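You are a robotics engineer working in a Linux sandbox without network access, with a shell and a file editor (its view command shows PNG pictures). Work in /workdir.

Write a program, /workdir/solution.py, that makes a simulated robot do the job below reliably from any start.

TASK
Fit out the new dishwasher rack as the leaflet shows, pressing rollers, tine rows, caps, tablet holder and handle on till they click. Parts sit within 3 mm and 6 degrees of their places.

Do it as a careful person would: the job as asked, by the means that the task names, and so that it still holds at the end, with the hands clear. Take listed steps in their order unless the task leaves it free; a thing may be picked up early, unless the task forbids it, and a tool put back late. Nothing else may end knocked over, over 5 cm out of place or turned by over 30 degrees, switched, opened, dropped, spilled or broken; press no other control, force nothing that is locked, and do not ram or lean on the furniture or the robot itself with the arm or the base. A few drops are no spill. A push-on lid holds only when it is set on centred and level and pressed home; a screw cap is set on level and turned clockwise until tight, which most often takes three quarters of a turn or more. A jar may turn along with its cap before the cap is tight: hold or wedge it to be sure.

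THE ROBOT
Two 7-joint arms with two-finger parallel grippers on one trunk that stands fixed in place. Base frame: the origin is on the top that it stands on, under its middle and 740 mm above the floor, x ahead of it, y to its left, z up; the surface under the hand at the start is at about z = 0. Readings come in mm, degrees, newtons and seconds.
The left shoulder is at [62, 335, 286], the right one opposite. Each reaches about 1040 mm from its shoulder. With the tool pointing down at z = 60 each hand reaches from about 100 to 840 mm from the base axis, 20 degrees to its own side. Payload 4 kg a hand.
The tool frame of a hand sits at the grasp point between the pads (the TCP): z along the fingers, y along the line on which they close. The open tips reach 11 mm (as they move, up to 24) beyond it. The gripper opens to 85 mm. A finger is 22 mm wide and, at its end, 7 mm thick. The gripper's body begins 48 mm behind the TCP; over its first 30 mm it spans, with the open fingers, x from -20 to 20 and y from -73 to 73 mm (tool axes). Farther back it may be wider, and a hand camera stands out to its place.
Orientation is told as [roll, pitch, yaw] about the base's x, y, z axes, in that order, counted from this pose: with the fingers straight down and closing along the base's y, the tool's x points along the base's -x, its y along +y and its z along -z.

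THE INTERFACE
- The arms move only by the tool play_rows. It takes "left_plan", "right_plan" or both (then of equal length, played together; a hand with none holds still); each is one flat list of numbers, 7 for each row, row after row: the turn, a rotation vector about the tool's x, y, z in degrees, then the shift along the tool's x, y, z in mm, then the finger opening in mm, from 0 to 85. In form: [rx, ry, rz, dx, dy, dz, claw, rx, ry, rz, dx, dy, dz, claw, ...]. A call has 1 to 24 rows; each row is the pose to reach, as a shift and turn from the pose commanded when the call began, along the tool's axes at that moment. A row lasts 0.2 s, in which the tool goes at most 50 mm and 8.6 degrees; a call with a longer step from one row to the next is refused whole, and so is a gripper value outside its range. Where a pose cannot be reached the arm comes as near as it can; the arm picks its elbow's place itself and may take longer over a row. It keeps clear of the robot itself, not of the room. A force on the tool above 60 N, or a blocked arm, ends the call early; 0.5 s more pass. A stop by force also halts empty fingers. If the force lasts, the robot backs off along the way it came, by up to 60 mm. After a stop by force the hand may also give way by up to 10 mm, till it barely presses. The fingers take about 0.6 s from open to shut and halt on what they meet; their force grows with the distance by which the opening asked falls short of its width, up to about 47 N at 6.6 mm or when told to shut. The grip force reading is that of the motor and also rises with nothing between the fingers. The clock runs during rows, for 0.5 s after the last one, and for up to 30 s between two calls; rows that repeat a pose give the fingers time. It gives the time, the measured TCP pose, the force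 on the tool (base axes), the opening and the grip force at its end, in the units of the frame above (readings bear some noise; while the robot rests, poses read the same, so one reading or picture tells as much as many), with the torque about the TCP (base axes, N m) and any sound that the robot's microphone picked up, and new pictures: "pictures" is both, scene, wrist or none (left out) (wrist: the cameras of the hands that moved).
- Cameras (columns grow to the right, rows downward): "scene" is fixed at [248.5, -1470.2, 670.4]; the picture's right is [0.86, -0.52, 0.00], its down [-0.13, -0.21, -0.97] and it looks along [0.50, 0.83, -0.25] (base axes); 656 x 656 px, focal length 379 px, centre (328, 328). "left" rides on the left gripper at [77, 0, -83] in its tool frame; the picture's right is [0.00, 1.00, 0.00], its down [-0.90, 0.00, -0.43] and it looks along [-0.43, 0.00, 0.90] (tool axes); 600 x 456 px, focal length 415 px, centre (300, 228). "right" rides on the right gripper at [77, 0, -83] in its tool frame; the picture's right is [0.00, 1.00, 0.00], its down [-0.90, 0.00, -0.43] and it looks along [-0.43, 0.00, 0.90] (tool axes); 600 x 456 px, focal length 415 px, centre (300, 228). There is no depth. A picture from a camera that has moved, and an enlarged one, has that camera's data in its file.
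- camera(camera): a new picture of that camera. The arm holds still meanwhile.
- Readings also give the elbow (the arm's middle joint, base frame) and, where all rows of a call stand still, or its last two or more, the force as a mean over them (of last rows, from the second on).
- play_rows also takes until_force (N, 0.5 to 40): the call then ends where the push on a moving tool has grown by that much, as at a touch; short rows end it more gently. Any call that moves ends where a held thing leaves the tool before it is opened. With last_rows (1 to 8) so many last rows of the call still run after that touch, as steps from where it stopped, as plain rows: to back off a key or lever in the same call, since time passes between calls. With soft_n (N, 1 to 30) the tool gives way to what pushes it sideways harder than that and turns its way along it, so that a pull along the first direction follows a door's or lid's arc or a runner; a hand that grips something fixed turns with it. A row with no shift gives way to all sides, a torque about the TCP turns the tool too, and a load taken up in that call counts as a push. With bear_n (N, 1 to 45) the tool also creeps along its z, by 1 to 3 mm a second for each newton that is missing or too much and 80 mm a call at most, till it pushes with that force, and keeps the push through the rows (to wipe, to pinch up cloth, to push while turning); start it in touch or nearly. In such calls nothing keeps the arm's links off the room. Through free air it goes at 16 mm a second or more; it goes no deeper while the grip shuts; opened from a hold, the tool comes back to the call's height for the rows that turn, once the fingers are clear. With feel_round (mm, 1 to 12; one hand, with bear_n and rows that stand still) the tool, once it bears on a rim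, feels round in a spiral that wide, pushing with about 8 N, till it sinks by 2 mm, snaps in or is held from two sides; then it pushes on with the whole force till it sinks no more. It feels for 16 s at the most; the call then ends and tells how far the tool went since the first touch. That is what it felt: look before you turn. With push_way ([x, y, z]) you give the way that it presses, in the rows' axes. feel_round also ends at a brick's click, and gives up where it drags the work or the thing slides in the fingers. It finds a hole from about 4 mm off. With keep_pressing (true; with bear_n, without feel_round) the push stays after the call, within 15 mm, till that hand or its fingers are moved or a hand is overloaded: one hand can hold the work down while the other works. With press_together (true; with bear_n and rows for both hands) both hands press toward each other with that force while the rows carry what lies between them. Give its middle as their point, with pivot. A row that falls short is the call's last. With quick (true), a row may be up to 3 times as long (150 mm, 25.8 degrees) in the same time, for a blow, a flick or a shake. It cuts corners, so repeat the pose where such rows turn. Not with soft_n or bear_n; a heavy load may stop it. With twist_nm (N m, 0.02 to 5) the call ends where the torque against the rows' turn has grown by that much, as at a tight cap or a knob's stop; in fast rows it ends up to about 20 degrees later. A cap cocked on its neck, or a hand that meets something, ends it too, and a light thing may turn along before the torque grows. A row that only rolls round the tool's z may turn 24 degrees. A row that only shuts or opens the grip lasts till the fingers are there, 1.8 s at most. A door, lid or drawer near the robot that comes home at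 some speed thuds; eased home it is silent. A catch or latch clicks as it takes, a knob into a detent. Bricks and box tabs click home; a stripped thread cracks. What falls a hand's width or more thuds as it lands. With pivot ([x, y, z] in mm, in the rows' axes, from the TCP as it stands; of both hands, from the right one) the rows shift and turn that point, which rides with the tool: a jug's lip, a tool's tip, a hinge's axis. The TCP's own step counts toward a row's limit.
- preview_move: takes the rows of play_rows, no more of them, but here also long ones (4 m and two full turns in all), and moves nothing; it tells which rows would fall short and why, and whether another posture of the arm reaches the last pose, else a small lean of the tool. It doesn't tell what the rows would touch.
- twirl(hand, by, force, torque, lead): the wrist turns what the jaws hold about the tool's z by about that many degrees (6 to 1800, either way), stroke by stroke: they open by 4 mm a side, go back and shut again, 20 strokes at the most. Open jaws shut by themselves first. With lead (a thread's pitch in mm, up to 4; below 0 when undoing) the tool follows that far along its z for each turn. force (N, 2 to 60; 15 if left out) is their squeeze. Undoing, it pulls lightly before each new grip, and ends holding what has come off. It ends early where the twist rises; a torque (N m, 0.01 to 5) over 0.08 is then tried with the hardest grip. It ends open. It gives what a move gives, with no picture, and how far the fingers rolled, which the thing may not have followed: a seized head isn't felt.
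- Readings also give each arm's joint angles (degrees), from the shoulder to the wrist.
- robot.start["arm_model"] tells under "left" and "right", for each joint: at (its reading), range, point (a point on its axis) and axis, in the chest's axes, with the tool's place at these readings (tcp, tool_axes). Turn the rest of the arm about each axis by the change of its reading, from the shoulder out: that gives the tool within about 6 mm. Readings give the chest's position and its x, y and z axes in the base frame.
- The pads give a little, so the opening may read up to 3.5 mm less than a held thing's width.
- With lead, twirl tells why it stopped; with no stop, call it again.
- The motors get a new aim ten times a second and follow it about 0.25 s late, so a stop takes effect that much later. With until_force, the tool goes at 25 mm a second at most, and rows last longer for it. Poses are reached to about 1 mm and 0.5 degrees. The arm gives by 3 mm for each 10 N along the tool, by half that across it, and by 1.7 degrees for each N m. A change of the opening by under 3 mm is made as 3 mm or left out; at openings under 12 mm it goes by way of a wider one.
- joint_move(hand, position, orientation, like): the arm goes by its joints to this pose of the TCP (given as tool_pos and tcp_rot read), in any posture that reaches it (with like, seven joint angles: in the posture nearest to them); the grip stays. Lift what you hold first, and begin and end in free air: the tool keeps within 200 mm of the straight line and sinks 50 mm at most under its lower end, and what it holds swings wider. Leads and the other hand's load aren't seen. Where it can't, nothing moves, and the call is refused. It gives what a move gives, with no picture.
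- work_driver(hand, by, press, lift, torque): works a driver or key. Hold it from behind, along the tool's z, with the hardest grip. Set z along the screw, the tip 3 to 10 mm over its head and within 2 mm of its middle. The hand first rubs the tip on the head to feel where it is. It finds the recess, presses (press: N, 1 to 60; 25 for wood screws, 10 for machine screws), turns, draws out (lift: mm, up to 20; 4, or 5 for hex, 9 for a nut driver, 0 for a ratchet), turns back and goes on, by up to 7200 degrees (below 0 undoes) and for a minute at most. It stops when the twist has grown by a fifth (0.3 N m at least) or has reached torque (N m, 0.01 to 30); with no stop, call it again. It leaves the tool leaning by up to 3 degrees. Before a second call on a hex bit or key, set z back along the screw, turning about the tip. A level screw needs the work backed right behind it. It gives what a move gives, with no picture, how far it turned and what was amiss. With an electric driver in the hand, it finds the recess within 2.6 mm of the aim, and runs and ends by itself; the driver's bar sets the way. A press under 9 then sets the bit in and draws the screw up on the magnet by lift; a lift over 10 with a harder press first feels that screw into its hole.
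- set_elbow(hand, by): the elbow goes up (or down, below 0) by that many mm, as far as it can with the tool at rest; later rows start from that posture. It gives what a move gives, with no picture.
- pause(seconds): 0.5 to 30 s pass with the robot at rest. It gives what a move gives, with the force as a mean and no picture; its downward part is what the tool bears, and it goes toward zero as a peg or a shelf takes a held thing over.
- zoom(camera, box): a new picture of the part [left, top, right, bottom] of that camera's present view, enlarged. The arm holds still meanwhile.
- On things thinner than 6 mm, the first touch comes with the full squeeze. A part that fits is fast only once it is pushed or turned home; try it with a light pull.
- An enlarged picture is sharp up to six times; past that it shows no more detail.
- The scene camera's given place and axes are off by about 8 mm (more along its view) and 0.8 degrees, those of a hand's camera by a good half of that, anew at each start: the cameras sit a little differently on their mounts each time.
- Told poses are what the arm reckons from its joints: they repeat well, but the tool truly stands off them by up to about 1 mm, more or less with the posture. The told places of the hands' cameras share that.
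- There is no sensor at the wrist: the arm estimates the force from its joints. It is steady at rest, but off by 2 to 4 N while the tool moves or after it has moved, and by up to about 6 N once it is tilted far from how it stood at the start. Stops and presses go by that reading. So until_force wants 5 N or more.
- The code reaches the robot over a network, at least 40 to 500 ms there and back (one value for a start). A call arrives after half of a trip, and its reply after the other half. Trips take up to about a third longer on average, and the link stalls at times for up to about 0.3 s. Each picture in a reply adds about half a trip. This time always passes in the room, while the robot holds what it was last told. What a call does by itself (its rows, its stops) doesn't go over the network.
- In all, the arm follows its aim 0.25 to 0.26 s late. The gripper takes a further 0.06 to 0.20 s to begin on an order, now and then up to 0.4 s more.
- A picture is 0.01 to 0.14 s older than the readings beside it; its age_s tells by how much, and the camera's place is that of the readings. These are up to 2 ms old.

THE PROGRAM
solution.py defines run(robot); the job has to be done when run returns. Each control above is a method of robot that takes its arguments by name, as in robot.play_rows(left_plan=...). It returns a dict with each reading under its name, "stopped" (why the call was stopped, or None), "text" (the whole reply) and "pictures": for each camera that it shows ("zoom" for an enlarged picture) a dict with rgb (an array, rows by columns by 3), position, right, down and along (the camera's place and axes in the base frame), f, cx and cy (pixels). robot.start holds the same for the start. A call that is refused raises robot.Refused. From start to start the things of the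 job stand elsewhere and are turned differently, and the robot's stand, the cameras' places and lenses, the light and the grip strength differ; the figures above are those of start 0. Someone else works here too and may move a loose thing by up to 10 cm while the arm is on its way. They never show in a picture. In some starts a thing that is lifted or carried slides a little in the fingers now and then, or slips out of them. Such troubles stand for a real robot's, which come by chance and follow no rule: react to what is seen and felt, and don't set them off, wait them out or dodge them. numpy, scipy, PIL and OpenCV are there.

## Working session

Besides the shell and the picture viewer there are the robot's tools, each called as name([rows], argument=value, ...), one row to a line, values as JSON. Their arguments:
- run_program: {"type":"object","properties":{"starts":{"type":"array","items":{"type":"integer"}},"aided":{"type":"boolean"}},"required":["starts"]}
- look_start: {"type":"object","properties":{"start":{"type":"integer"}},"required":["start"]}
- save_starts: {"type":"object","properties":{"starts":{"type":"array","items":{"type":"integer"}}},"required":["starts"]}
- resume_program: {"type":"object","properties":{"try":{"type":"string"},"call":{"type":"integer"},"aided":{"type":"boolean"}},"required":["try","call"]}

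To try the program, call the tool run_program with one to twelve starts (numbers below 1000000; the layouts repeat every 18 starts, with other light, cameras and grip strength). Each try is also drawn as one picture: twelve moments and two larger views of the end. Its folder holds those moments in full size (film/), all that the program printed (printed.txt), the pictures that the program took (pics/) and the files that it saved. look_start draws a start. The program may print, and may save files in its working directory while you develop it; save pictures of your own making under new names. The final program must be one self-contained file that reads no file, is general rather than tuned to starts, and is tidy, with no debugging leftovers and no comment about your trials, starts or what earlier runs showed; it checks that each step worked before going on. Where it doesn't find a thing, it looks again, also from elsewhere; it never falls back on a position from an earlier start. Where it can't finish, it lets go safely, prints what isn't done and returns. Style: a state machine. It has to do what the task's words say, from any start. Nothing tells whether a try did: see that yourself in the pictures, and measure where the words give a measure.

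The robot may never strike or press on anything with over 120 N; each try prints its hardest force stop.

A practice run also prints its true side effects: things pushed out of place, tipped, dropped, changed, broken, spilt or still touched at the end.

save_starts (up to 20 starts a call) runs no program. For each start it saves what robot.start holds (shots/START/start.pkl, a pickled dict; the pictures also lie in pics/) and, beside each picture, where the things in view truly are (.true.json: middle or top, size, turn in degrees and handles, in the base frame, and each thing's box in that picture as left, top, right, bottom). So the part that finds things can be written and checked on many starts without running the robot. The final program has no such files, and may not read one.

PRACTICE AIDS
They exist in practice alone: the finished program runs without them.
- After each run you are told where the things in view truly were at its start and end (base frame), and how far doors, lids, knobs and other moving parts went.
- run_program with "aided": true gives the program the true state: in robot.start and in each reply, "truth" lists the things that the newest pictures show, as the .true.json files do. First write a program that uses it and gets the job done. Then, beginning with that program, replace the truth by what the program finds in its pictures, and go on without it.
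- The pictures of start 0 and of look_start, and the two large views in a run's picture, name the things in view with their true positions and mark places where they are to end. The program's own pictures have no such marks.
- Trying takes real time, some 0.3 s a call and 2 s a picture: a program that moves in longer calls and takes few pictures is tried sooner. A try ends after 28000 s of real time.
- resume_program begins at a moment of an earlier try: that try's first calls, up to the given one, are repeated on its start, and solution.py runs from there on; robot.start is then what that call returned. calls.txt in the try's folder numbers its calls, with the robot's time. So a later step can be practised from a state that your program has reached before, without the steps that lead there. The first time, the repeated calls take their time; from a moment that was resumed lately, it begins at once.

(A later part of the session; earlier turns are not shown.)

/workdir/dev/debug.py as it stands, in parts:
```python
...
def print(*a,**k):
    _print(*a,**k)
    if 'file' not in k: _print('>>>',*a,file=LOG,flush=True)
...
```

```bash
cd /workdir && cat src/80_job*
```

```text
# ---------------------------------------------------------------- the job

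PARKED = pose((450, -330, 300), turn(Z, -90) @ POINTING_DOWN)
ALONG, ACROSS = BENCH_AXES[:, 0], BENCH_AXES[:, 1]
SURVEY_SPOTS = [BENCH_AXES @ (along, -120, 0) for along in (970, 730, 490, 250)]
STEADY = np.array([0.7, 0.7, 0.3, 1, 1, 1.5])
GRIPPED = np.array([0.7, 0.4, 0.7, 1, 2.5, 2])
SLID = np.array([4, 0.5, 4, 3, 12, 6])
SEATED = np.array([1, 1, 3, 3, 3, 3])
MOST_PRESS, MOST_SETBACKS = 50.0, 10


class Job:
    """The state machine. Each state is a method that returns the next state, or None at the end."""

    def __init__(self, robot):
        self.robot, self.hand = robot, Hand(robot)
        self.open_seats = [(kind, seat) for kind in LEAFLET_ORDER for seat in kind.seats]
        self.scene = self.part = self.plan = self.views = None
        self.setbacks, self.searches, self.shunned = 0, 0, []

    @property
    def kind(self):
        return self.open_seats[0][0]

    def setback(self, what, then):
        """Notes that something went wrong, and goes on to a state unless that has happened too often."""
        print(f"{self.kind.name}: {what}")
        self.setbacks += 1
        if self.part:
            self.part.setbacks += 1
        if self.setbacks > MOST_SETBACKS:
            raise Stuck(f"too many setbacks with a {self.kind.name}")
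        return then

    def overview(self):
        return [self.hand.look(spot, -Z, 500, -ALONG) for spot in SURVEY_SPOTS]

    def park(self):
        """Takes the right arm out of the way."""
        Arm(self.robot, "right").move(PARKED)
        return self.survey

    def survey(self):
        """Finds the large things, measures the camera's mount on the rack, and finds the parts."""
        hand, views = self.hand, self.overview()
        hand.camera.balance(views)
        rack = find_rack(views)
        hand.scene = Scene(rack, [], find_leaflet(views))
        spot = rack.pose[:3, 3] + 20 * Z
        closer = [hand.look(spot, toward - Z, distance, down) for toward, distance, down in (
            (0.5 * ALONG, 380, -ACROSS), (0.5 * ACROSS, 380, ACROSS), (-0.45 * ALONG, 380, -ALONG), (0.3 * ACROSS, 260, -ACROSS))]
        rack.expect(standing(rack.pose), STANDING)
        fit(views + closer, [rack], (), (18, 10, 5, 2.5, 1.2, 0.6), calibrate=True)
        if rack.support < 0.7:
            hand.scene, hand.camera.mount, hand.camera.lens = None, hand.camera.told, 1.0
            return self.setback("the rack was not made out", self.survey)
        self.scene = hand.scene = Scene(rack, find_trays(views), find_leaflet(views))
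        for kind in LEAFLET_ORDER:
            self.scene.discover(kind, views)
        return self.choose

    def choose(self):
        """Picks the loose part to deal with next."""
        if not self.open_seats:
            return self.check
        parts = [part for part in self.scene.loose if part.kind is self.kind]
        if not parts:
            return self.search
        self.part = min(parts, key=lambda part: (
            part.setbacks, part.kind.nearest_rest(part.pose)[0], part.support < 0.65, norm(part.middle() - SHOULDER)))
        return self.inspect

    def search(self):
        """Looks over the whole bench again."""
        self.part = None
        self.scene.update(self.overview())
        return self.setback("looked for it again", self.choose)

    def look_round(self):
        """Looks from farther off at where the part was last."""
        spot = self.part.middle() * [1, 1, 0]
        self.hand.grip(OPEN)
        self.scene.update([self.hand.look(spot, side * 0.25 * ALONG - Z, 360) for side in (-1, 1)])
        return self.choose

    def inspect(self):
        """Looks closely at the part from both its ends."""
        part, scene, kind = self.part, self.scene, self.kind
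        if self.hand.gap < OPEN:
            self.hand.grip(OPEN)
        way = unit(part.pose[:3, 2 if abs(part.pose[2, 2]) < 0.7 else 1] * [1, 1, 0])
        distance = 185 + 0.6 * part.shape.reach
        views = [self.hand.look(part.middle(), side * 0.8 * way - Z, distance, part=part) for side in (-1, 1)]
        scene.loose.remove(part)
        found = scene.identify(kind, [part.pose, *scene.guesses_round(part, views)], views)
        if found.support < SURE or scene.overlaps(found):
            return self.setback("it is not where it was seen", self.look_round)
        part.pose = found.pose
        scene.loose.append(part)
        scene.update(views)
        scene.level(part, views)
        if abs(part.pose[2, 2]) < 0.7 and abs(part.pose[:3, 2] @ way) < 0.6:
            return self.setback("it lies otherwise than it seemed", self.inspect)
        return self.prepare

    def prepare(self):
        """Plans the part's next move."""
        seat = self.scene.rack.pose @ self.open_seats[0][1]
        self.plan = plan_move(self.scene, self.part, seat, self.shunned)
        if not self.plan:
            return self.setback("no way to take it was found", self.choose)
        self.part.pose = self.plan.start
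        self.target = inverse(self.scene.rack.pose) @ self.plan.end
        return self.grasp

    def grasp(self):
        """Makes sure from just above that the part is still there, goes down round it and shuts the fingers."""
        hand, part, plan = self.hand, self.part, self.plan
        tool = part.pose @ plan.grip
        hand.travel(hand.above(shifted(tool, ENTRY * way_out(tool)), HOVER - ENTRY))
        part.expect(part.pose, STEADY)
        self.scene.refit(part, [hand.picture()], (2.5, 1.2, 0.6))
        if part.support < SURE or apart(part.pose, part.anchor)[0] > 2.5:
            part.pose = part.anchor
            return self.setback("it has moved", self.inspect)
        tool = part.pose @ plan.grip
        hand.grip(plan.start_gap)
        hand.creep(shifted(tool, ENTRY * way_out(tool)))
        hand.creep(tool, step=4.0)
        if apart(hand.tool, tool)[0] > 2.5:
            self.withdraw(plan.start_gap)
            self.shunned.append(plan.grip)
            return self.setback("the fingers met something", self.inspect)
        hand.settle(tool)
        hand.grip(plan.hold.width - (2.5 if self.kind is BASKET else 8))
        if not self.holds():
            self.withdraw(plan.start_gap)
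            self.shunned.append(plan.grip)
            return self.setback("the fingers did not close on it", self.inspect)
        self.scene.loose.remove(part)
        hand.held = Body(part.kind, part.shape, inverse(plan.grip), GRIPPED, in_hand=True)
        hand.creep(shifted(hand.tool, 15 * Z), force=15.0)
        return self.carry

    def holds(self):
        return -4.0 < self.hand.width - self.plan.hold.width < 2.0

    def withdraw(self, gap):
        """Opens the fingers and takes them up and away."""
        hand = self.hand
        hand.held = None
        hand.grip(gap)
        clear = shifted(hand.tool, ENTRY * way_out(hand.tool))
        hand.move(clear, step=8.0)
        hand.move(hand.above(clear, HOVER - ENTRY), step=25.0)

    def goal(self, height=0.0):
        """The tool's pose that puts the held part so high above its next place."""
        where = self.scene.rack.pose @ self.target if self.plan.is_seating else self.plan.end
        return shifted(where @ inverse(self.hand.held.pose), height * Z)

    def measure_held(self, view):
        """Measures how the part sits in the fingers, and tells whether it is still there."""
        held, before = self.hand.held, self.hand.held.pose
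        held.expect(before, SLID)
        fit([view], [held], (), (6, 3, 1.2, 0.6))
        distance, angle = norm(held.middle() - apply(before, held.shape.middle)), self.kind.same_turn(held.pose, before)
        if distance < 1.8 and angle < 4:
            held.expect(before, GRIPPED)
            fit([view], [held], (), (1.2, 0.6))
        return self.holds() and held.support > 0.35

    def carry(self):
        """Takes the part to above its next place."""
        hand = self.hand
        hand.travel(hand.above(self.goal(), self.kind.lead + 25))
        view = hand.picture()
        if not self.measure_held(view):
            return self.lose
        if not self.plan.is_seating:
            return self.set_down
        if not self.scene.follow_rack([view], [hand.held]):
            raise Stuck("the rack has moved")
        return self.align

    def lose(self):
        """Deals with a part that has left the fingers."""
        self.hand.held = None
        self.hand.grip(OPEN)
        self.part = None
        return self.setback("it slipped out", self.search)

    def set_down(self):
        """Sets the part down on the bench, to be taken up anew."""
        hand = self.hand
        hand.creep(self.goal(6))
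        hand.creep(self.goal(0.3), step=1.5)
        self.part.pose = hand.tool @ hand.held.pose
        self.scene.loose.append(self.part)
        self.withdraw(self.plan.end_gap)
        self.shunned = []
        return self.inspect

    def align(self):
        """Brings the part to just above its seat, and measures both in one picture."""
        hand = self.hand
        hand.creep(self.goal(self.kind.lead + 8))
        view = hand.picture()
        if not self.measure_held(view):
            return self.lose
        self.scene.follow_rack([view], [hand.held], (2, 0.6))
        return self.insert

    def height(self):
        return self.hand.tool[2, 3] - self.goal()[2, 3]

    def insert(self):
        """Lowers the part on to its seat till it touches."""
        hand, kind = self.hand, self.kind
        hand.move(self.goal(kind.lead + 3), step=5.0)
        hand.settle(self.goal(kind.lead + 3))
        hand.creep(self.goal(-2.5), step=max(1.5, kind.lead / 16))
        if self.height() > 4:
            hand.shift((kind.lead + 8 - self.height()) * Z, step=5.0)
            return self.setback("it did not go on its seat", self.align)
        return self.press if kind.clicks else self.release

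    def press(self):
        """Presses the part home, a little harder each time, till it clicks."""
        hand, pushed = self.hand, 0.0
        while "snap" not in hand.heard and hand.force[2] < MOST_PRESS and pushed < 30:
            hand.shift(-2 * Z)
            pushed += 2
        self.clicked = "snap" in hand.heard
        hand.shift(max(hand.force[2] - 3, 0) / 2.5 * Z)
        return self.release

    def release(self):
        self.withdraw(self.plan.end_gap)
        return self.verify

    def verify(self):
        """Looks whether the part sits on its seat."""
        scene, part = self.scene, self.part
        self.hand.grip(OPEN)
        view = self.hand.picture()
        part.pose = scene.rack.pose @ self.target
        scene.follow_rack([view], [part], (2, 0.6))
        part.expect(scene.rack.pose @ self.target, SEATED)
        scene.refit(part, [view], (3, 1.2, 0.6))
        distance, angle = apart(part.pose, part.anchor)[0], self.kind.same_turn(part.pose, part.anchor)
        if part.support < 0.4 or distance > 2.8 or angle > 5 or (self.kind.clicks and not self.clicked):
            scene.loose.append(part)
            return self.setback("it is not home", self.inspect)
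        print(f"fitted a {self.kind.name}")
        part.seat = self.target
        scene.fitted.append(part)
        self.open_seats.pop(0)
        self.setbacks, self.shunned = 0, []
        return self.choose

    def check(self):
        return None


def run(robot):
    job = Job(robot)
    state = job.park
    while state:
        state = state()
```

```bash
cd /workdir && cat dev/debug.py dev/lib.py dev/lg.sh dev/show.py dev/v1.py dev/d3.py dev/p1.py; ls data runs shots
```

```text
# ======== debug
import pickle, time, traceback, sys
np.set_printoptions(precision=1,suppress=True,linewidth=200)
DEG=np.array([1,1,1,57.3,57.3,57.3])
LOG=open('log.txt','w')
def log(*a): print(*a,file=LOG,flush=True)
_print=print
def print(*a,**k):
    _print(*a,**k)
    if 'file' not in k: _print('>>>',*a,file=LOG,flush=True)
class Spy:
    def __init__(s,r): s.r=r; s.n=0; s.truth=None; s.start=r.start; s.Refused=r.Refused; s.t=0
    def __getattr__(s,k):
        f=getattr(s.r,k)
        def g(**kw):
            s.n+=1; rep=f(**kw); s.t=rep.get('t',s.t)
            if rep.get('truth'): s.truth=rep['truth']
            if k!='camera' and 'left_tool_pos' in rep:
                ex={a:b for a,b in rep.items() if (' ' in a and 'joint' not in a and 'chest' not in a) or a in('heard','stopped') and b}
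                log('    #%d %s %s n=%d p%s F%s w%.1f/%.0f %s'%(s.n,k[:4],{a:b for a,b in kw.items() if 'plan' not in a} or '',len(kw.get('left_plan',()))//7,np.array(rep['left_tool_pos']),np.array(rep['left_wrist_force']),rep['left_finger_gap'],rep['left_grip_force'],ex or ''))
            elif k=='camera': log('    #%d camera'%s.n)
            return rep
        return g
def nm(b): return getattr(b.kind,'name',b.kind)
_fit=fit
def fit(views,bodies,others=(),reaches=(3.0,1.2,0.6),calibrate=False):
    _fit(views,bodies,others,reaches,calibrate)
    caller=sys._getframe(1).f_code.co_name
    if caller=='refit': caller=sys._getframe(2).f_code.co_name
    if caller in('fitted',) or (caller=='tried' and sys._getframe(3).f_code.co_name!='inspect' and sys._getframe(4).f_code.co_name!='inspect' and sys._getframe(5).f_code.co_name!='inspect'): return
    for b in bodies:
        if caller=='update' and b.support>.7: continue
        ex=''
        if caller=='tried': ex='z%s hol %s'%(b.pose[:3,2],np.array([h for v in views for h in v.hollows(b,[])])*100)
        log('      fit %s %s sup %.2f n%d d%s at%s %s'%(caller,nm(b),b.support,b.seen,difference(b.pose,b.anchor)*DEG,b.middle(),ex))
def desc(kind,p):
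    if not p: return 'NONE'
    a,b=p.start@p.grip,p.end@p.grip
    f=lambda t:'%d%s/%d'%(angle_between(t[:3,2],-Z),'u' if t[2,0]>0 else 'd',abs(np.degrees(np.arcsin(t[2,1]))))
    return '%s%.1f h%d %s>%s g%d,%d part-in-tool %s pick %s place %s'%('S' if p.is_seating else 'r%d:'%kind.nearest_rest(p.end)[0],p.cost,kind.holds.index(p.hold),f(a),f(b),p.start_gap,p.end_gap,apply(inverse(p.grip),p.hold.middle),a[:3,3],b[:3,3])
_picture=Hand.picture
def picture(self):
    v=_picture(self); v.n=self.robot.n; v.gap=self.width; SEEN.append(v); return v
Hand.picture=picture
SEEN=[]
def lite(b): return None if b is None else (nm(b),b.pose,b.in_hand)
def run(robot):
    robot=Spy(robot); job=Job(robot); state=job.park; t0=time.process_time(); R=[]
    _ins=Job.insert
    try:
        while state:
            name=state.__name__; log('== %s  #%d t=%.0f cpu=%.0f'%(name,robot.n,robot.t,time.process_time()-t0))
            held=job.hand.held
            state=state()
            if name=='prepare': log('   plan',desc(job.kind,job.plan))
            if name in('insert','press') and job.hand.held: log('   off goal',difference(job.hand.tool,job.goal())*DEG)
            if name=='survey' and job.scene: log('   cam',difference(job.hand.camera.mount,job.hand.camera.told)*DEG,job.hand.camera.lens,[(nm(b)[-4:],round(b.support,2)) for b in job.scene.bodies() ])
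            if name in('inspect','verify') and robot.truth and job.part:
                T=robot.truth['things'] if isinstance(robot.truth,dict) else robot.truth
                t=min(T,key=lambda t:norm(job.part.middle()-t['centre'])); log('   truth',t['name'],job.part.middle()-t['centre'],t['tilt'],'mine %.0f'%angle_between(job.part.pose[:3,2],Z),t['foot_top_z'])
            if job.scene:
                c=job.hand.camera
                R.append(dict(state=name,n=robot.n,views=[(v.n,v.gap,v.tool) for v in SEEN],cam=(c.told,c.mount,c.lens,c.cast),loose=[lite(b) for b in job.scene.loose],fitted=[lite(b) for b in job.scene.fitted],big=[lite(b) for b in [job.scene.rack,*job.scene.trays,*job.scene.tall]],held=lite(job.hand.held or held),part=lite(job.part),seats=len(job.open_seats)))
                pickle.dump(R,open('rec.pkl','wb'))
            del SEEN[:]
            if STOP and len(job.open_seats)<=STOP: break
    except Exception:
        log(traceback.format_exc()); _print(traceback.format_exc()[-700:])
STOP=0
import glob as _g
for f in sorted(_g.glob('/workdir/src/*.py'))+['/workdir/dev/util.py']: exec(compile(open(f).read(),f,'exec'))
def truths(P):
    T={}
    for p in P:
        for t in p['truth'] or []:
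            if not any(n==t['name'] and norm(np.subtract(c,t['centre']))<6 for n,c in T): T[t['name'],tuple(t['centre'])]=t
    return list(T.values())
def load(s):
    m,P=pickle.load(open(f'/workdir/data/survey{s}.pkl','rb')); cam=Camera(m); V=[View(p,cam,85) for p in P]; cam.balance(V[:4]); return cam,V,truths(P)
DEG=np.array([1,1,1,57.3,57.3,57.3])
def loadbig(s):
    cam,V,T=load(s); m,tools,r,tr,lf=pickle.load(open(f'/workdir/data/big{s}.pkl','rb')); cam.mount=m
    for v,t in zip(V,tools): v.tool=t
    return cam,V,T,Body('rack',RACK,r,STANDING),[Body('tray',TRAY,p,STANDING) for p in tr],Body('leaflet',LEAFLET,lf,STANDING)
KINDS={k.name:k for k in LEAFLET_ORDER}
BIG={'rack':RACK,'tray':TRAY,'robot':ROBOT_FEET,'leaflet':LEAFLET}
def body(l):
    if l is None: return None
    n,p,h=l; k=KINDS.get(n); return Body(k or n,k.shape if k else BIG[n],p,LOOSE,h)
class Run:
    def __init__(s,name):
        s.dir=sorted(_g.glob(f'/workdir/runs/{name}*'))[-1]; s.R=pickle.load(open(s.dir+'/rec.pkl','rb'))
        s.files=sorted(_g.glob(s.dir+'/pics/*_left.png'),key=lambda f:int(f.split('/')[-1].split('_')[0]))[1:]
        ns=[int(l.split('#')[1].split()[0]) for l in open(s.dir+'/log.txt') if l.strip().endswith('camera')]
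        s.file=dict(zip(ns,s.files[-len(ns):]))
    def rec(s,n): return [r for r in s.R if any(v[0]==n for v in r['views'])][0]
    def load(s,r):
        if isinstance(r,int): r=s.rec(r)
        c=Camera(r['cam'][0]); c.mount,c.lens,c.cast=r['cam'][1:]
        V=[]
        for n,gap,tool in r['views']:
            f=s.file[n]; j=json.load(open(f[:-3]+'json')); j['rgb']=cv2.imread(f)[...,::-1]
            v=View(j,c,gap); v.tool=tool; v.n=n; V.append(v)
        big=[body(b) for b in r['big']]; S=Scene(big[0],[b for b in big if b.kind=='tray'],big[-1]); S.loose=[body(b) for b in r['loose']]; S.fitted=[body(b) for b in r['fitted']]
        for b in S.fitted: b.seat=inverse(S.rack.pose)@b.pose
        part=body(r['part'])
        for b in S.loose+S.fitted:
            if part and b.kind is part.kind and np.allclose(b.pose,part.pose): part=b
        return V,S,part,body(r['held'])
#!/bin/bash
# usage: lg.sh run from to [all]
f=$(ls -d /workdir/runs/$1* | tail -1)/log.txt
awk -v a=$2 -v b=$3 '{ if (match($0,/#[0-9]+/)) n=substr($0,RSTART+1,RLENGTH-1)+0; if (n>=a && n<=b) print }' $f | { [ -z "$4" ] && grep -v "fit tried" || cat; } | sed "s/{'left_mean force.*//; s/{'until_force': \([0-9]*\).0}/u\1/; s/{'stopped': .stopped in row \([0-9]*\) (left hand): the force on the tool changed by as much[^'\"]*/TOUCH row \1/; s/ \+/ /g" | cut -c1-190
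exec(open('/workdir/dev/lib.py').read())
run=Run(sys.argv[1]); ims=[]; mode=sys.argv[2]
for n in map(int,sys.argv[3:]):
    V,S,part,held=run.load(n); v=[v for v in V if v.n==n][0]
    tgt=held if held and run.rec(n)['state'] not in('grasp','release','verify','inspect') else part
    if mode=='full': im=draw(v,[b for b in [S.rack,*S.loose,*S.fitted]+([tgt] if tgt and tgt not in S.loose+S.fitted else [])])
    elif mode=='raw': im=draw(v,[])
    elif mode=='rawpart':
        px,_=v.project(apply(v.place(tgt),tgt.shape.skin)); lo=np.maximum(px.min(0)-30,0).astype(int); hi=(px.max(0)+30).astype(int); im=draw(v,[],(),3,(*lo,*hi))
    else: im=around(v,tgt,3,30,[b for b in S.bodies(S.trays) if b is not part])
    im=np.ascontiguousarray(im); cv2.putText(im,str(n),(5,18),0,.6,(255,255,255),2); ims.append(im)
cv2.imwrite('/tmp/s.png',sheet(ims,1800))
exec(open('/workdir/dev/lib.py').read())
# replay inspections: true support vs rivals
for name in sys.argv[1:]:
    run=Run(name)
    for i,r in enumerate(run.R):
        if r['state']=='inspect' and len(r['views'])==2:
            V,S,part,_=run.load(r); k=part.kind
            S.loose=[b for b in S.loose if b is not part and norm(b.middle()-part.middle())>8]
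            res=[]
            P=[part.pose,*S.guesses_round(part,V)]
            for j in range(len(P)+1):
                p=P[j] if j<len(P) else max(res,key=lambda b:b.support).pose@pose(2*k.shape.middle[2]*Z,UPSIDE_DOWN)
                b=Body(k,k.shape,p,LOOSE); S.refit(b,V,(5,2.5,1.2)); res.append(b)
            best=max(res,key=lambda b:b.support); riv=[b for b in res if k.same_turn(b.pose,best.pose)>25]
            hol=lambda b:(np.array([h for v in V for h in v.hollows(b,S.near(b.middle(),0))])*100).round().astype(int).tolist()
            print(name,V[0].n,k.name[-6:],'tilt %d'%angle_between(best.pose[:3,2],Z),'%.2f'%best.support,hol(best),[('%.2f'%b.support,hol(b)) for b in riv][-3:])
exec(open('/workdir/dev/lib.py').read())
NAME={'rack handle':'handle'}
ims=[]
for s in map(int,sys.argv[1:]):
    cam,V,T,rack,trays,leaf=loadbig(s); t0=time.time()
    S=Scene(rack,trays,leaf); out=''
    for k in LEAFLET_ORDER:
        S.discover(k,V[:4]); P=[p for p in S.loose if p.kind is k]
        out+=' %s:%d%s[%.2f]'%(k.name.split()[-1][:3],len(P),'' if len(P)==len(k.seats) else '!!',min([p.support for p in P]+[1]))
    bad=[]
    for t in T:
        P=[p for p in S.loose if p.kind.name==NAME.get(t['name'],t['name'])]
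        if not P: continue
        p=min(P,key=lambda p:norm(p.middle()-t['centre'])); e=p.middle()-t['centre']; tl=angle_between(p.pose[:3,2],Z)
        if norm(e)>3 or abs(tl-t['tilt'])>12: bad.append((t['name'][-4:],e.round().tolist(),round(tl),t['tilt']))
    print(s,out,'t%.0f'%(time.time()-t0),bad)
    pickle.dump([(p.kind.name,p.pose) for p in S.loose],open(f'/workdir/data/parts{s}.pkl','wb'))
    if len(ims)<12: ims+=[draw(V[0],S.loose,(),1,(130,70,530,400)),draw(V[3],S.loose,(),1,(100,40,500,370))]
cv2.imwrite('/tmp/s.png',sheet(ims,1600))
exec(open('/workdir/dev/lib.py').read())
KINDS={k.name:k for k in LEAFLET_ORDER}
def desc(kind,p):
    if not p: return 'NONE'
    a,b=p.start@p.grip,p.end@p.grip
    f=lambda t:'%d%s/%d'%(angle_between(t[:3,2],-Z),'u' if t[2,0]>0 else 'd',abs(np.degrees(np.arcsin(t[2,1]))))
    return '%s%.1f h%d %s>%s g%d,%d'%('S' if p.is_seating else 'r%d:'%kind.nearest_rest(p.end)[0],p.cost,kind.holds.index(p.hold),f(a),f(b),p.start_gap,p.end_gap)
for s in map(int,sys.argv[1:]):
    cam,V,T,rack,trays,leaf=loadbig(s); S=Scene(rack,trays,leaf)
    for n,p in pickle.load(open(f'/workdir/data/parts{s}.pkl','rb')):
        k=KINDS[n]; b=Body(k,k.shape,p,LOOSE)
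        r,lev=k.nearest_rest(p)
        if k is CUP: lev=pose(b.middle()-k.shape.middle)
        if apart(lev,p)[1]<9 or k in (CAP,CUP,HANDLE) or k.same_turn(lev,p)<9:
            b.pose=shifted(lev,Z*(S.floor(b.middle())-apply(lev,k.shape.skin)[:,2].min()))
        S.loose.append(b)
    print('start',s)
    for k in LEAFLET_ORDER:
        out=[]; t0=time.time()
        for seat in k.seats:
            P=sorted([b for b in S.loose if b.kind is k],key=lambda b:(k.nearest_rest(b.pose)[0],norm(b.middle()-SHOULDER)))
            if not P: continue
            part=P[0]; txt=''
            for i in range(4):
                p=plan_move(S,part,rack.pose@seat); txt+=desc(k,p)+' '
                if not p or p.is_seating: break
                part.pose=p.end
            part.pose=rack.pose@seat; S.loose.remove(part); S.fitted.append(part); out.append(txt)
        print('  ',k.name[-7:],'%.0fs'%(time.time()-t0),'| '.join(out))
data:
big0.pkl
big1.pkl
big10.pkl
big11.pkl
big12.pkl
big13.pkl
big14.pkl
big15.pkl
big16.pkl
big17.pkl
big2.pkl
big3.pkl
big4.pkl
big5.pkl
big6.pkl
big7.pkl
big8.pkl
big9.pkl
parts0.pkl
parts1.pkl
parts10.pkl
parts11.pkl
parts12.pkl
parts13.pkl
parts14.pkl
parts15.pkl
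parts16.pkl
parts17.pkl
parts2.pkl
parts3.pkl
parts4.pkl
parts5.pkl
parts6.pkl
parts7.pkl
parts8.pkl
parts9.pkl
survey0.pkl
survey1.pkl
survey10.pkl
survey11.pkl
survey12.pkl
survey13.pkl
survey14.pkl
survey15.pkl
survey16.pkl
survey17.pkl
survey2.pkl
survey3.pkl
survey4.pkl
survey5.pkl
survey6.pkl
survey7.pkl
survey8.pkl
survey9.pkl

runs:
002_start1
003_start0
004_start0
005_start0
006_start0
007_start0
007_start5
008_start0
009_start0
010_start0
011_start0
012_start1
012_start10
012_start11
012_start12
012_start2
012_start3
012_start4
012_start5
012_start6
012_start7
012_start8
012_start9
013_start13
013_start14
013_start15
013_start16
013_start17
014_start0
015_start0
015_start2

shots:
0
1
10
11
12
13
14
15
16
17
2
3
4
5
6
7
8
9
```

View /workdir/start0/pics/000_left.png

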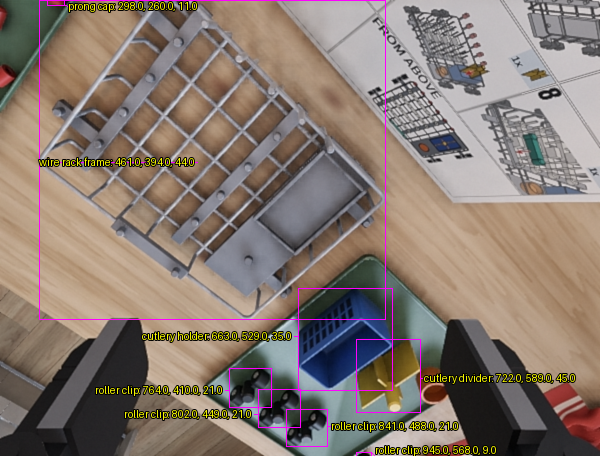

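```bash
cd /workdir && cat dev/util.py; dev/lg.sh 015_start0 0 200 | head -120; python3 dev/v1.py 015_start0 015_start2 014_start0
```

```text
import pickle, glob, sys, json, time
np.set_printoptions(precision=2,suppress=True,linewidth=170)
def draw(view,bodies,others=(),scale=1,crop=None):
    im=np.clip(view.rgb,0,255).astype(np.uint8)[...,::-1].copy()
    im=cv2.resize(im,None,fx=scale,fy=scale,interpolation=cv2.INTER_CUBIC)
    for b in bodies:
        o=Outline(view,b,[*bodies,*others,*view.fingers],1)
        for p,ou in zip(o.pixels,o.outer):
            cv2.circle(im,tuple(int(v) for v in np.round(((p+.5)*scale-.5)*16)),14,(0,255,0) if ou else (255,0,255),-1,cv2.LINE_AA,4)
    if crop is not None: im=im[crop[1]*scale:crop[3]*scale,crop[0]*scale:crop[2]*scale]
    return im
def around(view,b,scale=1,m=25,others=()):
    px,_=view.project(apply(view.place(b),b.shape.skin)); lo=np.maximum(px.min(0)-m,0).astype(int); hi=(px.max(0)+m).astype(int)
    return draw(view,[b],others,scale,(*lo,*hi))
def sheet(ims,width=1800):
    rows=[];row=[];w=0
    for i in ims:
        if i.size==0: continue
        if w+i.shape[1]>width and row: rows.append(row);row=[];w=0
        row.append(i);w+=i.shape[1]
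    rows.append(row)
    W=max(sum(i.shape[1] for i in r) for r in rows); out=[]
    for r in rows:
        H=max(i.shape[0] for i in r); a=np.zeros((H,W,3),np.uint8);x=0
        for i in r: a[:i.shape[0],x:x+i.shape[1]]=i;x+=i.shape[1]
        out.append(a)
    return np.vstack(out)
def rpy_pose(p,rpy): return pose(p,Rotation.from_euler('xyz',rpy,degrees=True).as_matrix()@np.diag([-1.,1,-1]))
== park #0 t=0 cpu=0
 #1 play n=0 p[409.5 474.4 350.1] F[0. 0.1 0.5] w85.2/0 
== survey #1 t=3 cpu=0
 #2 play n=22 p[746.6 576.3 391.6] F[-1.9 0.9 -0.7] w85.2/0 
 #3 camera
 #4 play n=8 p[576.8 406.6 391.7] F[-0.1 1.4 0.1] w85.2/0 
 #5 camera
 #6 play n=8 p[407.5 236.3 392.9] F[ 0.5 2.6 -0.5] w85.2/0 
 #7 camera
 #8 play n=8 p[237.7 67.1 391.5] F[-0.1 1.8 -0.8] w85.2/0 
 #9 camera
 #10 play n=15 p[439.5 346.3 290.2] F[ 0.2 2.6 -0.1] w85.2/0 
 #11 camera
 #12 play n=24 p[513.2 324.8 278.6] F[-0.5 1.5 -1. ] w85.2/0 
 #13 play n=2 p[514. 323.4 279.1] F[-0.4 2.1 -1.1] w85.2/0 
 #14 camera
 #15 play n=14 p[506.9 456. 282.2] F[-1.8 0.6 -3.1] w85.2/0 
 #16 camera
 #17 play n=16 p[501.1 333.4 156.6] F[1.6 2.9 0.6] w85.2/0 
 #18 camera
 fit survey rack sup 0.89 n9658 d[ 5.3 1.7 0.1 -0. 0. -0. ] at[461.8 393.9 44.1] 
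 cam [ 2.2 1.7 0.1 0. 0.4 -0.3] 1.0015501867351464 [('rack', 0.89), ('tray', 0.89), ('tray', 0.77), ('obot', 0.0), ('flet', 0.8), ('clip', 0.8), ('clip', 0.65), ('clip', 0.67), ('clip', 0.73
== choose #18 t=37 cpu=11
== inspect #18 t=37 cpu=11
 #19 play n=12 p[727.2 425.5 119.1] F[ 0.1 1.6 -2.3] w85.2/0 
 #20 camera
 #21 play n=22 p[754.2 355.9 109.9] F[-1.6 1.5 -0.3] w85.2/0 
 #22 camera
 fit update roller clip sup 0.37 n247 d[ 0.7 0.2 -0.5 0.9 -0.8 0.2] at[802.2 449. 20.8] 
 fit update roller clip sup 0.36 n248 d[ 0.6 -0.6 -0.9 -1.7 -0.1 -0.9] at[841. 487.9 20.9] 
 fit update roller clip sup 0.45 n231 d[-0.1 0.1 -0. 0. 0.1 0. ] at[763.6 410.4 20.7] 
 fit level roller clip sup 0.42 n229 d[ 0.1 -0.1 0.1 -0.1 -0.3 -0.2] at[763.6 410.3 20.7] 
 fit level roller clip sup 0.40 n228 d[-0.2 -0.1 0.2 0. -0. 0.8] at[763.4 410.2 20.6] 
 truth roller clip [-0.6 0.2 -0.4] 0 mine 0 [4.0, 37.0]
== prepare #22 t=52 cpu=12
 plan S0.3 h1 15d/0>14d/0 g76,76 part-in-tool [ 0. 0. 11.1] pick [761.4 408.1 26.8] place [399.1 238.7 26. ]
== grasp #22 t=52 cpu=14
 #23 play n=22 p[761.4 407.9 87.3] F[-1. 0.7 0.5] w85.2/0 
 #24 camera
 fit grasp roller clip sup 0.45 n147 d[ 0.6 0.5 -0.1 0.4 -0.5 -0.7] at[763.8 410.5 20.5] 
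 #25 play n=1 p[761.4 407.7 87.2] F[-0.9 0.6 0.5] w76.3/0 
 #26 play u7 n=9 p[761.8 408.2 51.9] F[-0.9 1.5 -0.8] w76.3/0 
 #27 play u7 n=8 p[761.5 409.4 26. ] F[-1.5 2. -0.1] w76.3/0 
 #28 play n=2 p[762. 408. 27.1] F[-2.8 1.3 -0.7] w76.3/0 
 #29 play n=2 p[762.1 408.7 26.2] F[-1.9 0.1 -0.3] w76.3/0 
 #30 play n=2 p[761.9 408.4 26.7] F[ 2.8 2.2 -1.2] w76.3/0 
 #31 play n=1 p[761.9 408.3 27. ] F[ 2.8 2.1 -1. ] w67.9/46 
 #32 play u15 n=4 p[761. 408.1 41.8] F[ 0.6 2.3 -1.7] w67.9/46 
== carry #32 t=72 cpu=14
 #33 play n=14 p[398.8 239.3 93.5] F[ 1.7 0.2 -1.9] w67.9/46 
 #34 camera
 fit measure_held roller clip sup 0.50 n136 d[ 0.6 0.2 -0.3 0.1 -0.6 -0.1] at[-0.4 0.2 6.3] 
 fit measure_held roller clip sup 0.50 n138 d[ 0.5 0.2 -0.2 0. -0.8 -0.1] at[-0.5 0.2 6.4] 
 fit follow_rack rack sup 0.68 n395 d[ 0.3 0. 0.2 -0. 0. -0.1] at[462.1 393.9 44.2] 
== align #34 t=75 cpu=14
 #35 play u7 n=11 p[400.1 238.7 43.6] F[-0.5 -0.5 0.5] w67.9/45 
 #36 camera
 fit measure_held roller clip sup 0.42 n136 d[-0.8 -0. 0.5 0.5 0.8 1.9] at[-1.5 0.1 6.9] 
 fit measure_held roller clip sup 0.42 n136 d[-0.6 -0. 0.3 0.3 0.9 1.6] at[-1.3 0.1 6.8] 
 fit follow_rack rack sup 0.56 n174 d[-0.2 0. 0.2 -0.1 0. -0. ] at[461.9 394. 44.2] 
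== insert #36 t=78 cpu=14
 #37 play n=2 p[399.5 239. 39.4] F[-0.6 1.7 0.4] w67.9/46 
 #38 play n=2 p[399.2 238.3 38.4] F[-1.5 1.7 -1.1] w67.9/46 
 #39 play n=2 p[399.2 238.1 39.4] F[-1.7 -0.5 -1.5] w67.9/45 
 #40 play n=2 p[398.6 239.1 39.1] F[-0.6 1.7 -1.2] w67.9/45 
 #41 play u7 n=12 p[399.2 238.7 27.1] F[-0.3 -0.6 -0.8] w67.9/46 TOUCH row 10's line, as far along as the tool got", 'stopped in row 10 (left hand)': "the force on the tool changed by as muc
 off goal [ 0.2 0.1 1. -0.1 0.1 0.2]
== press #41 t=85 cpu=14
 #42 play n=2 p[399.4 238.7 27. ] F[-0.6 -0.3 4.1] w67.9/46 
 #43 play n=2 p[399.4 238.7 27. ] F[-1.7 -0.1 9.7] w67.9/46 
 #44 play n=2 p[399.4 238.7 26.9] F[-2.5 -0.1 14.9] w67.9/46 
 #45 play n=2 p[399.4 238.7 26.8] F[-3.4 0. 20.3] w67.9/46 
 #46 play n=2 p[399.4 238.8 26.8] F[-3.8 0. 22.9] w67.9/46 
 #47 play n=2 p[399.1 239. 24.5] F[-3.1 1.8 24.3] w67.9/46 {'heard': 'snap'}
 #48 play n=2 p[399.1 239. 24.5] F[-0.6 1.1 2.9] w67.9/45 
 off goal [ 0.1 0.4 -1.6 0.1 -0.1 0.3]
== release #48 t=92 cpu=14
 #49 play n=1 p[398.9 239.1 23.8] F[-0.1 0.4 0.9] w76.1/0 
 #50 play n=5 p[399. 238.6 48.8] F[-0.7 2.1 -0.6] w76.1/0 
 #51 play n=3 p[399.1 239.7 83.9] F[-1.7 2.1 -0.9] w76.1/0 
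== verify #51 t=96 cpu=14
 #52 play n=1 p[399.1 239.7 83.7] F[-1.7 2.1 -0.9] w85.2/0 
 #53 camera
 fit follow_rack rack sup 0.67 n623 d[ 0.3 0.3 0.1 -0. -0. -0.1] at[462.2 394.2 44.1] 
 fit verify roller clip sup 0.42 n133 d[ 0.7 0.6 -0.3 0.9 -1.1 1.6] at[401.4 241.6 19.4] 
>>> fitted a roller clip
 truth roller clip [0.4 0.6 0.4] 0 mine 1 [3.0, 36.0]
== choose #53 t=97 cpu=14
== inspect #53 t=97 cpu=14
 #54 play n=24 p[802.7 444.9 47.9] F[-1.3 1.6 -2. ] w85.2/0 
 #55 play n=7 p[884.1 599.5 85.1] F[-1.4 2.5 -1.6] w85.2/0 
 #56 camera
 #57 play n=16 p[880.9 542.1 86. ] F[-0.7 2.7 -1.6] w85.2/0 
 #58 camera
 fit update roller clip sup 0.57 n296 d[-0. 0. 0. -0. -0. -0.] at[945. 567.4 9. ] 
 fit level roller clip sup 0.56 n299 d[-0. 0. -0. 0. 0. -0.] at[945. 567.4 9. ] 
 fit level roller clip sup 0.57 n298 d[ 0.1 0.1 0.4 0. 0. -0. ] at[945.1 567.5 8.9] 
 truth roller clip [ 0.1 -0.5 -0.1] 90 mine 90 [0.0, 17.0]
== prepare #58 t=109 cpu=15
 plan r1:21.8 h3 44u/0>45u/0 g28,34 part-in-tool [-8. 0. 20.7] pick [915.9 578.2 29.2] place [594.9 270.2 28.8]
== grasp #58 t=109 cpu=17
 #59 play n=9 p[914.9 579.1 89.2] F[-1. 1.5 -0.9] w85.2/0 
 #60 camera
 fit grasp roller clip sup 0.79 n134 d[-0.2 -0. -0. -0.4 0.5 -0.1] at[944.9 567.4 8.7] 
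 #61 play n=1 p[914.9 578.9 89.4] F[-1. 1.6 -0.9] w28.1/0 
 #62 play u7 n=9 p[916.3 577.9 54.2] F[-0.4 0.5 -1.1] w28.1/0 
 #63 play u7 n=8 p[915.6 578.8 29.1] F[-1.4 2.6 0.8] w28.1/0 
 #64 play n=2 p[916.4 578. 29.2] F[-1.5 2.7 -0.7] w28.1/0 
 #65 play n=2 p[915.2 578.6 29.3] F[-1.3 1.9 -2.1] w28.1/0 
 #66 play n=2 p[916.3 578.1 29. ] F[-0.6 2. -1.6] w28.1/0 
 #67 play n=1 p[916.3 578. 29. ] F[-0.6 1.9 -1.6] w23.5/46 
 #68 play u15 n=4 p[916.4 578.5 45. ] F[ 0.9 1. -2. ] w23.5/45 
== carry #68 t=126 cpu=17
 #69 play n=21 p[596.4 268.8 61.8] F[-0.6 2. -1.2] w23.5/46 
 #70 camera
 fit measure_held roller clip sup 0.59 n124 d[ 0.4 -0. -0.2 0.3 0. -0.9] at[ 7.3 7. 35.6] 
 fit measure_held roller clip sup 0.59 n124 d[ 0.4 0. -0.1 0.3 0.1 -1. ] at[ 7.2 7. 35.7] 
== set_down #70 t=131 cpu=17
 #71 play u7 n=7 p[594.3 270.4 34.7] F[ 1.2 1. -0.1] w23.5/46 
 #72 play u7 n=5 p[595.2 269.9 28.9] F[ 0.3 1.5 -0.8] w23.5/45 
015_start0 20 r clip tilt 1 0.72 [] [('0.56', []), ('0.56', [])]
015_start0 56 r clip tilt 90 0.87 [] [('0.45', []), ('0.22', [])]
015_start0 78 r clip tilt 90 0.90 [] [('0.47', []), ('0.48', []), ('0.67', [])]
015_start0 101 r clip tilt 0 0.70 [] [('0.62', []), ('0.57', []), ('0.61', [])]
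015_start0 109 r clip tilt 0 0.73 [] [('0.60', []), ('0.62', []), ('0.63', [])]
015_start0 116 r clip tilt 0 0.71 [] [('0.57', []), ('0.63', []), ('0.63', [])]
015_start0 139 r clip tilt 0 0.63 [] [('0.50', []), ('0.61', []), ('0.55', [])]
015_start0 149 r clip tilt 0 0.63 [] [('0.47', []), ('0.58', [])]
015_start0 176 r clip tilt 90 0.87 [] [('0.33', []), ('0.50', []), ('0.46', [])]
015_start0 182 r clip tilt 90 0.86 [] [('0.31', []), ('0.49', []), ('0.48', [])]
015_start0 188 r clip tilt 90 0.88 [] [('0.31', []), ('0.49', []), ('0.45', [])]
015_start0 210 r clip tilt 68 0.80 [] [('0.25', []), ('0.26', []), ('0.59', [])]
015_start0 235 r clip tilt 169 0.10 [] [('0.07', [])]
015_start0 246 r clip tilt 5 0.38 [] [('0.27', [])]
015_start0 256 r clip tilt 0 0.64 [] [('0.61', []), ('0.60', []), ('0.56', [])]
015_start0 265 r clip tilt 173 0.68 [] [('0.66', []), ('0.66', []), ('0.67', [])]
015_start2 20 r clip tilt 1 0.65 [] [('0.50', []), ('0.59', [])]
015_start2 56 r clip tilt 91 0.69 [] [('0.38', []), ('0.22', [])]
015_start2 78 r clip tilt 91 0.77 [] [('0.33', []), ('0.51', []), ('0.41', [])]
015_start2 84 r clip tilt 90 0.78 [] [('0.35', []), ('0.53', []), ('0.50', [])]
015_start2 90 r clip tilt 90 0.78 [] [('0.35', []), ('0.54', []), ('0.40', [])]
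015_start2 96 r clip tilt 90 0.79 [] [('0.34', []), ('0.55', []), ('0.40', [])]
015_start2 121 r clip tilt 0 0.59 [] [('0.58', []), ('0.56', []), ('0.50', [])]
015_start2 130 r clip tilt 3 0.59 [] [('0.53', []), ('0.52', []), ('0.56', [])]
015_start2 139 r clip tilt 3 0.57 [] [('0.51', []), ('0.55', []), ('0.53', [])]
015_start2 148 r clip tilt 0 0.57 [] [('0.56', []), ('0.56', []), ('0.50', [])]
015_start2 157 r clip tilt 0 0.57 [] [('0.49', []), ('0.55', []), ('0.51', [])]
015_start2 163 r clip tilt 173 0.56 [] [('0.56', []), ('0.55', []), ('0.56', [])]
015_start2 169 r clip tilt 173 0.58 [] [('0.55', []), ('0.54', []), ('0.55', [])]
015_start2 175 r clip tilt 1 0.56 [] [('0.56', []), ('0.53', []), ('0.51', [])]
014_start0 20 r clip tilt 1 0.72 [] [('0.53', []), ('0.53', [])]
014_start0 29 r clip tilt 1 0.69 [] [('0.52', []), ('0.51', [])]
014_start0 38 r clip tilt 1 0.71 [] [('0.47', []), ('0.53', [])]
014_start0 47 r clip tilt 1 0.67 [] [('0.51', []), ('0.59', []), ('0.61', [])]
014_start0 56 r clip tilt 1 0.70 [] [('0.49', []), ('0.55', [])]
014_start0 65 r clip tilt 1 0.69 [] [('0.52', []), ('0.62', [])]
014_start0 74 r clip tilt 1 0.72 [] [('0.53', []), ('0.52', [])]
014_start0 83 r clip tilt 1 0.73 [] [('0.55', []), ('0.67', [])]
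014_start0 92 r clip tilt 1 0.67 [] [('0.49', []), ('0.52', [])]
014_start0 101 r clip tilt 0 0.76 [] [('0.54', []), ('0.56', [])]
```

```bash
cd /workdir && python3 dev/show.py 015_start2 rawpart 20 22 24 34 36 53 121 123 163 165 && cp /tmp/s.png /tmp/s1.png && python3 dev/show.py 015_start2 part 20 22 24 34 36 53 121 123 163 165 && python3 -c "
import cv2,numpy as np
a=cv2.imread('/tmp/s1.png');b=cv2.imread('/tmp/s.png');print(a.shape,b.shape)"
```

```text
Traceback (most recent call last):
  File "/workdir/dev/show.py", line 4, in <module>
    V,S,part,held=run.load(n); v=[v for v in V if v.n==n][0]
                  ~~~~~~~~^^^
  File "<string>", line 29, in load
  File "<string>", line 27, in rec
IndexError: list index out of range
```

```bash
cd /workdir && grep -E "camera|==" runs/015_start2/log.txt | head -70 | tr '\n' ' '
```

```text
== park  #0 t=0 cpu=0 == survey  #1 t=3 cpu=0     #3 camera     #5 camera     #7 camera     #9 camera     #11 camera     #14 camera     #16 camera     #18 camera == choose  #18 t=41 cpu=11 == inspect  #18 t=41 cpu=11     #20 camera     #22 camera == prepare  #22 t=58 cpu=12 == grasp  #22 t=58 cpu=14     #24 camera == carry  #32 t=76 cpu=14     #34 camera == align  #34 t=79 cpu=14     #36 camera == insert  #36 t=82 cpu=14 == press  #41 t=90 cpu=14 == release  #49 t=99 cpu=14 == verify  #52 t=104 cpu=14     #54 camera == choose  #54 t=105 cpu=14 == inspect  #54 t=105 cpu=14     #56 camera     #58 camera == prepare  #58 t=115 cpu=15 == grasp  #58 t=115 cpu=17     #60 camera == carry  #68 t=133 cpu=17     #70 camera == set_down  #70 t=138 cpu=17 == inspect  #75 t=147 cpu=17     #78 camera     #80 camera == prepare  #80 t=157 cpu=18 == grasp  #80 t=157 cpu=20     #82 camera == inspect  #82 t=164 cpu=20     #84 camera     #86 camera ==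 prepare  #86 t=172 cpu=21 == grasp  #86 t=172 cpu=22     #88 camera == inspect  #88 t=180 cpu=22     #90 camera     #92 camera == prepare  #92 t=187 cpu=23 == grasp  #92 t=187 cpu=24     #94 camera == inspect  #94 t=194 cpu=24     #96 camera     #98 camera == prepare  #98 t=202 cpu=25 == grasp  #98 t=202 cpu=26     #100 camera == carry  #108 t=222 cpu=26     #113 camera == set_down  #113 t=237 cpu=26 == inspect  #118 t=245 cpu=26     #121 camera     #123 camera == look_round  #123 t=255 cpu=27     #126 camera     #128 camera == choose  #128 t=262 cpu=27 
```

```bash
cd /workdir && python3 dev/show.py 015_start2 rawpart 20 22 24 34 36 54 82 88 121 123 && echo ok
```

```text
ok
```

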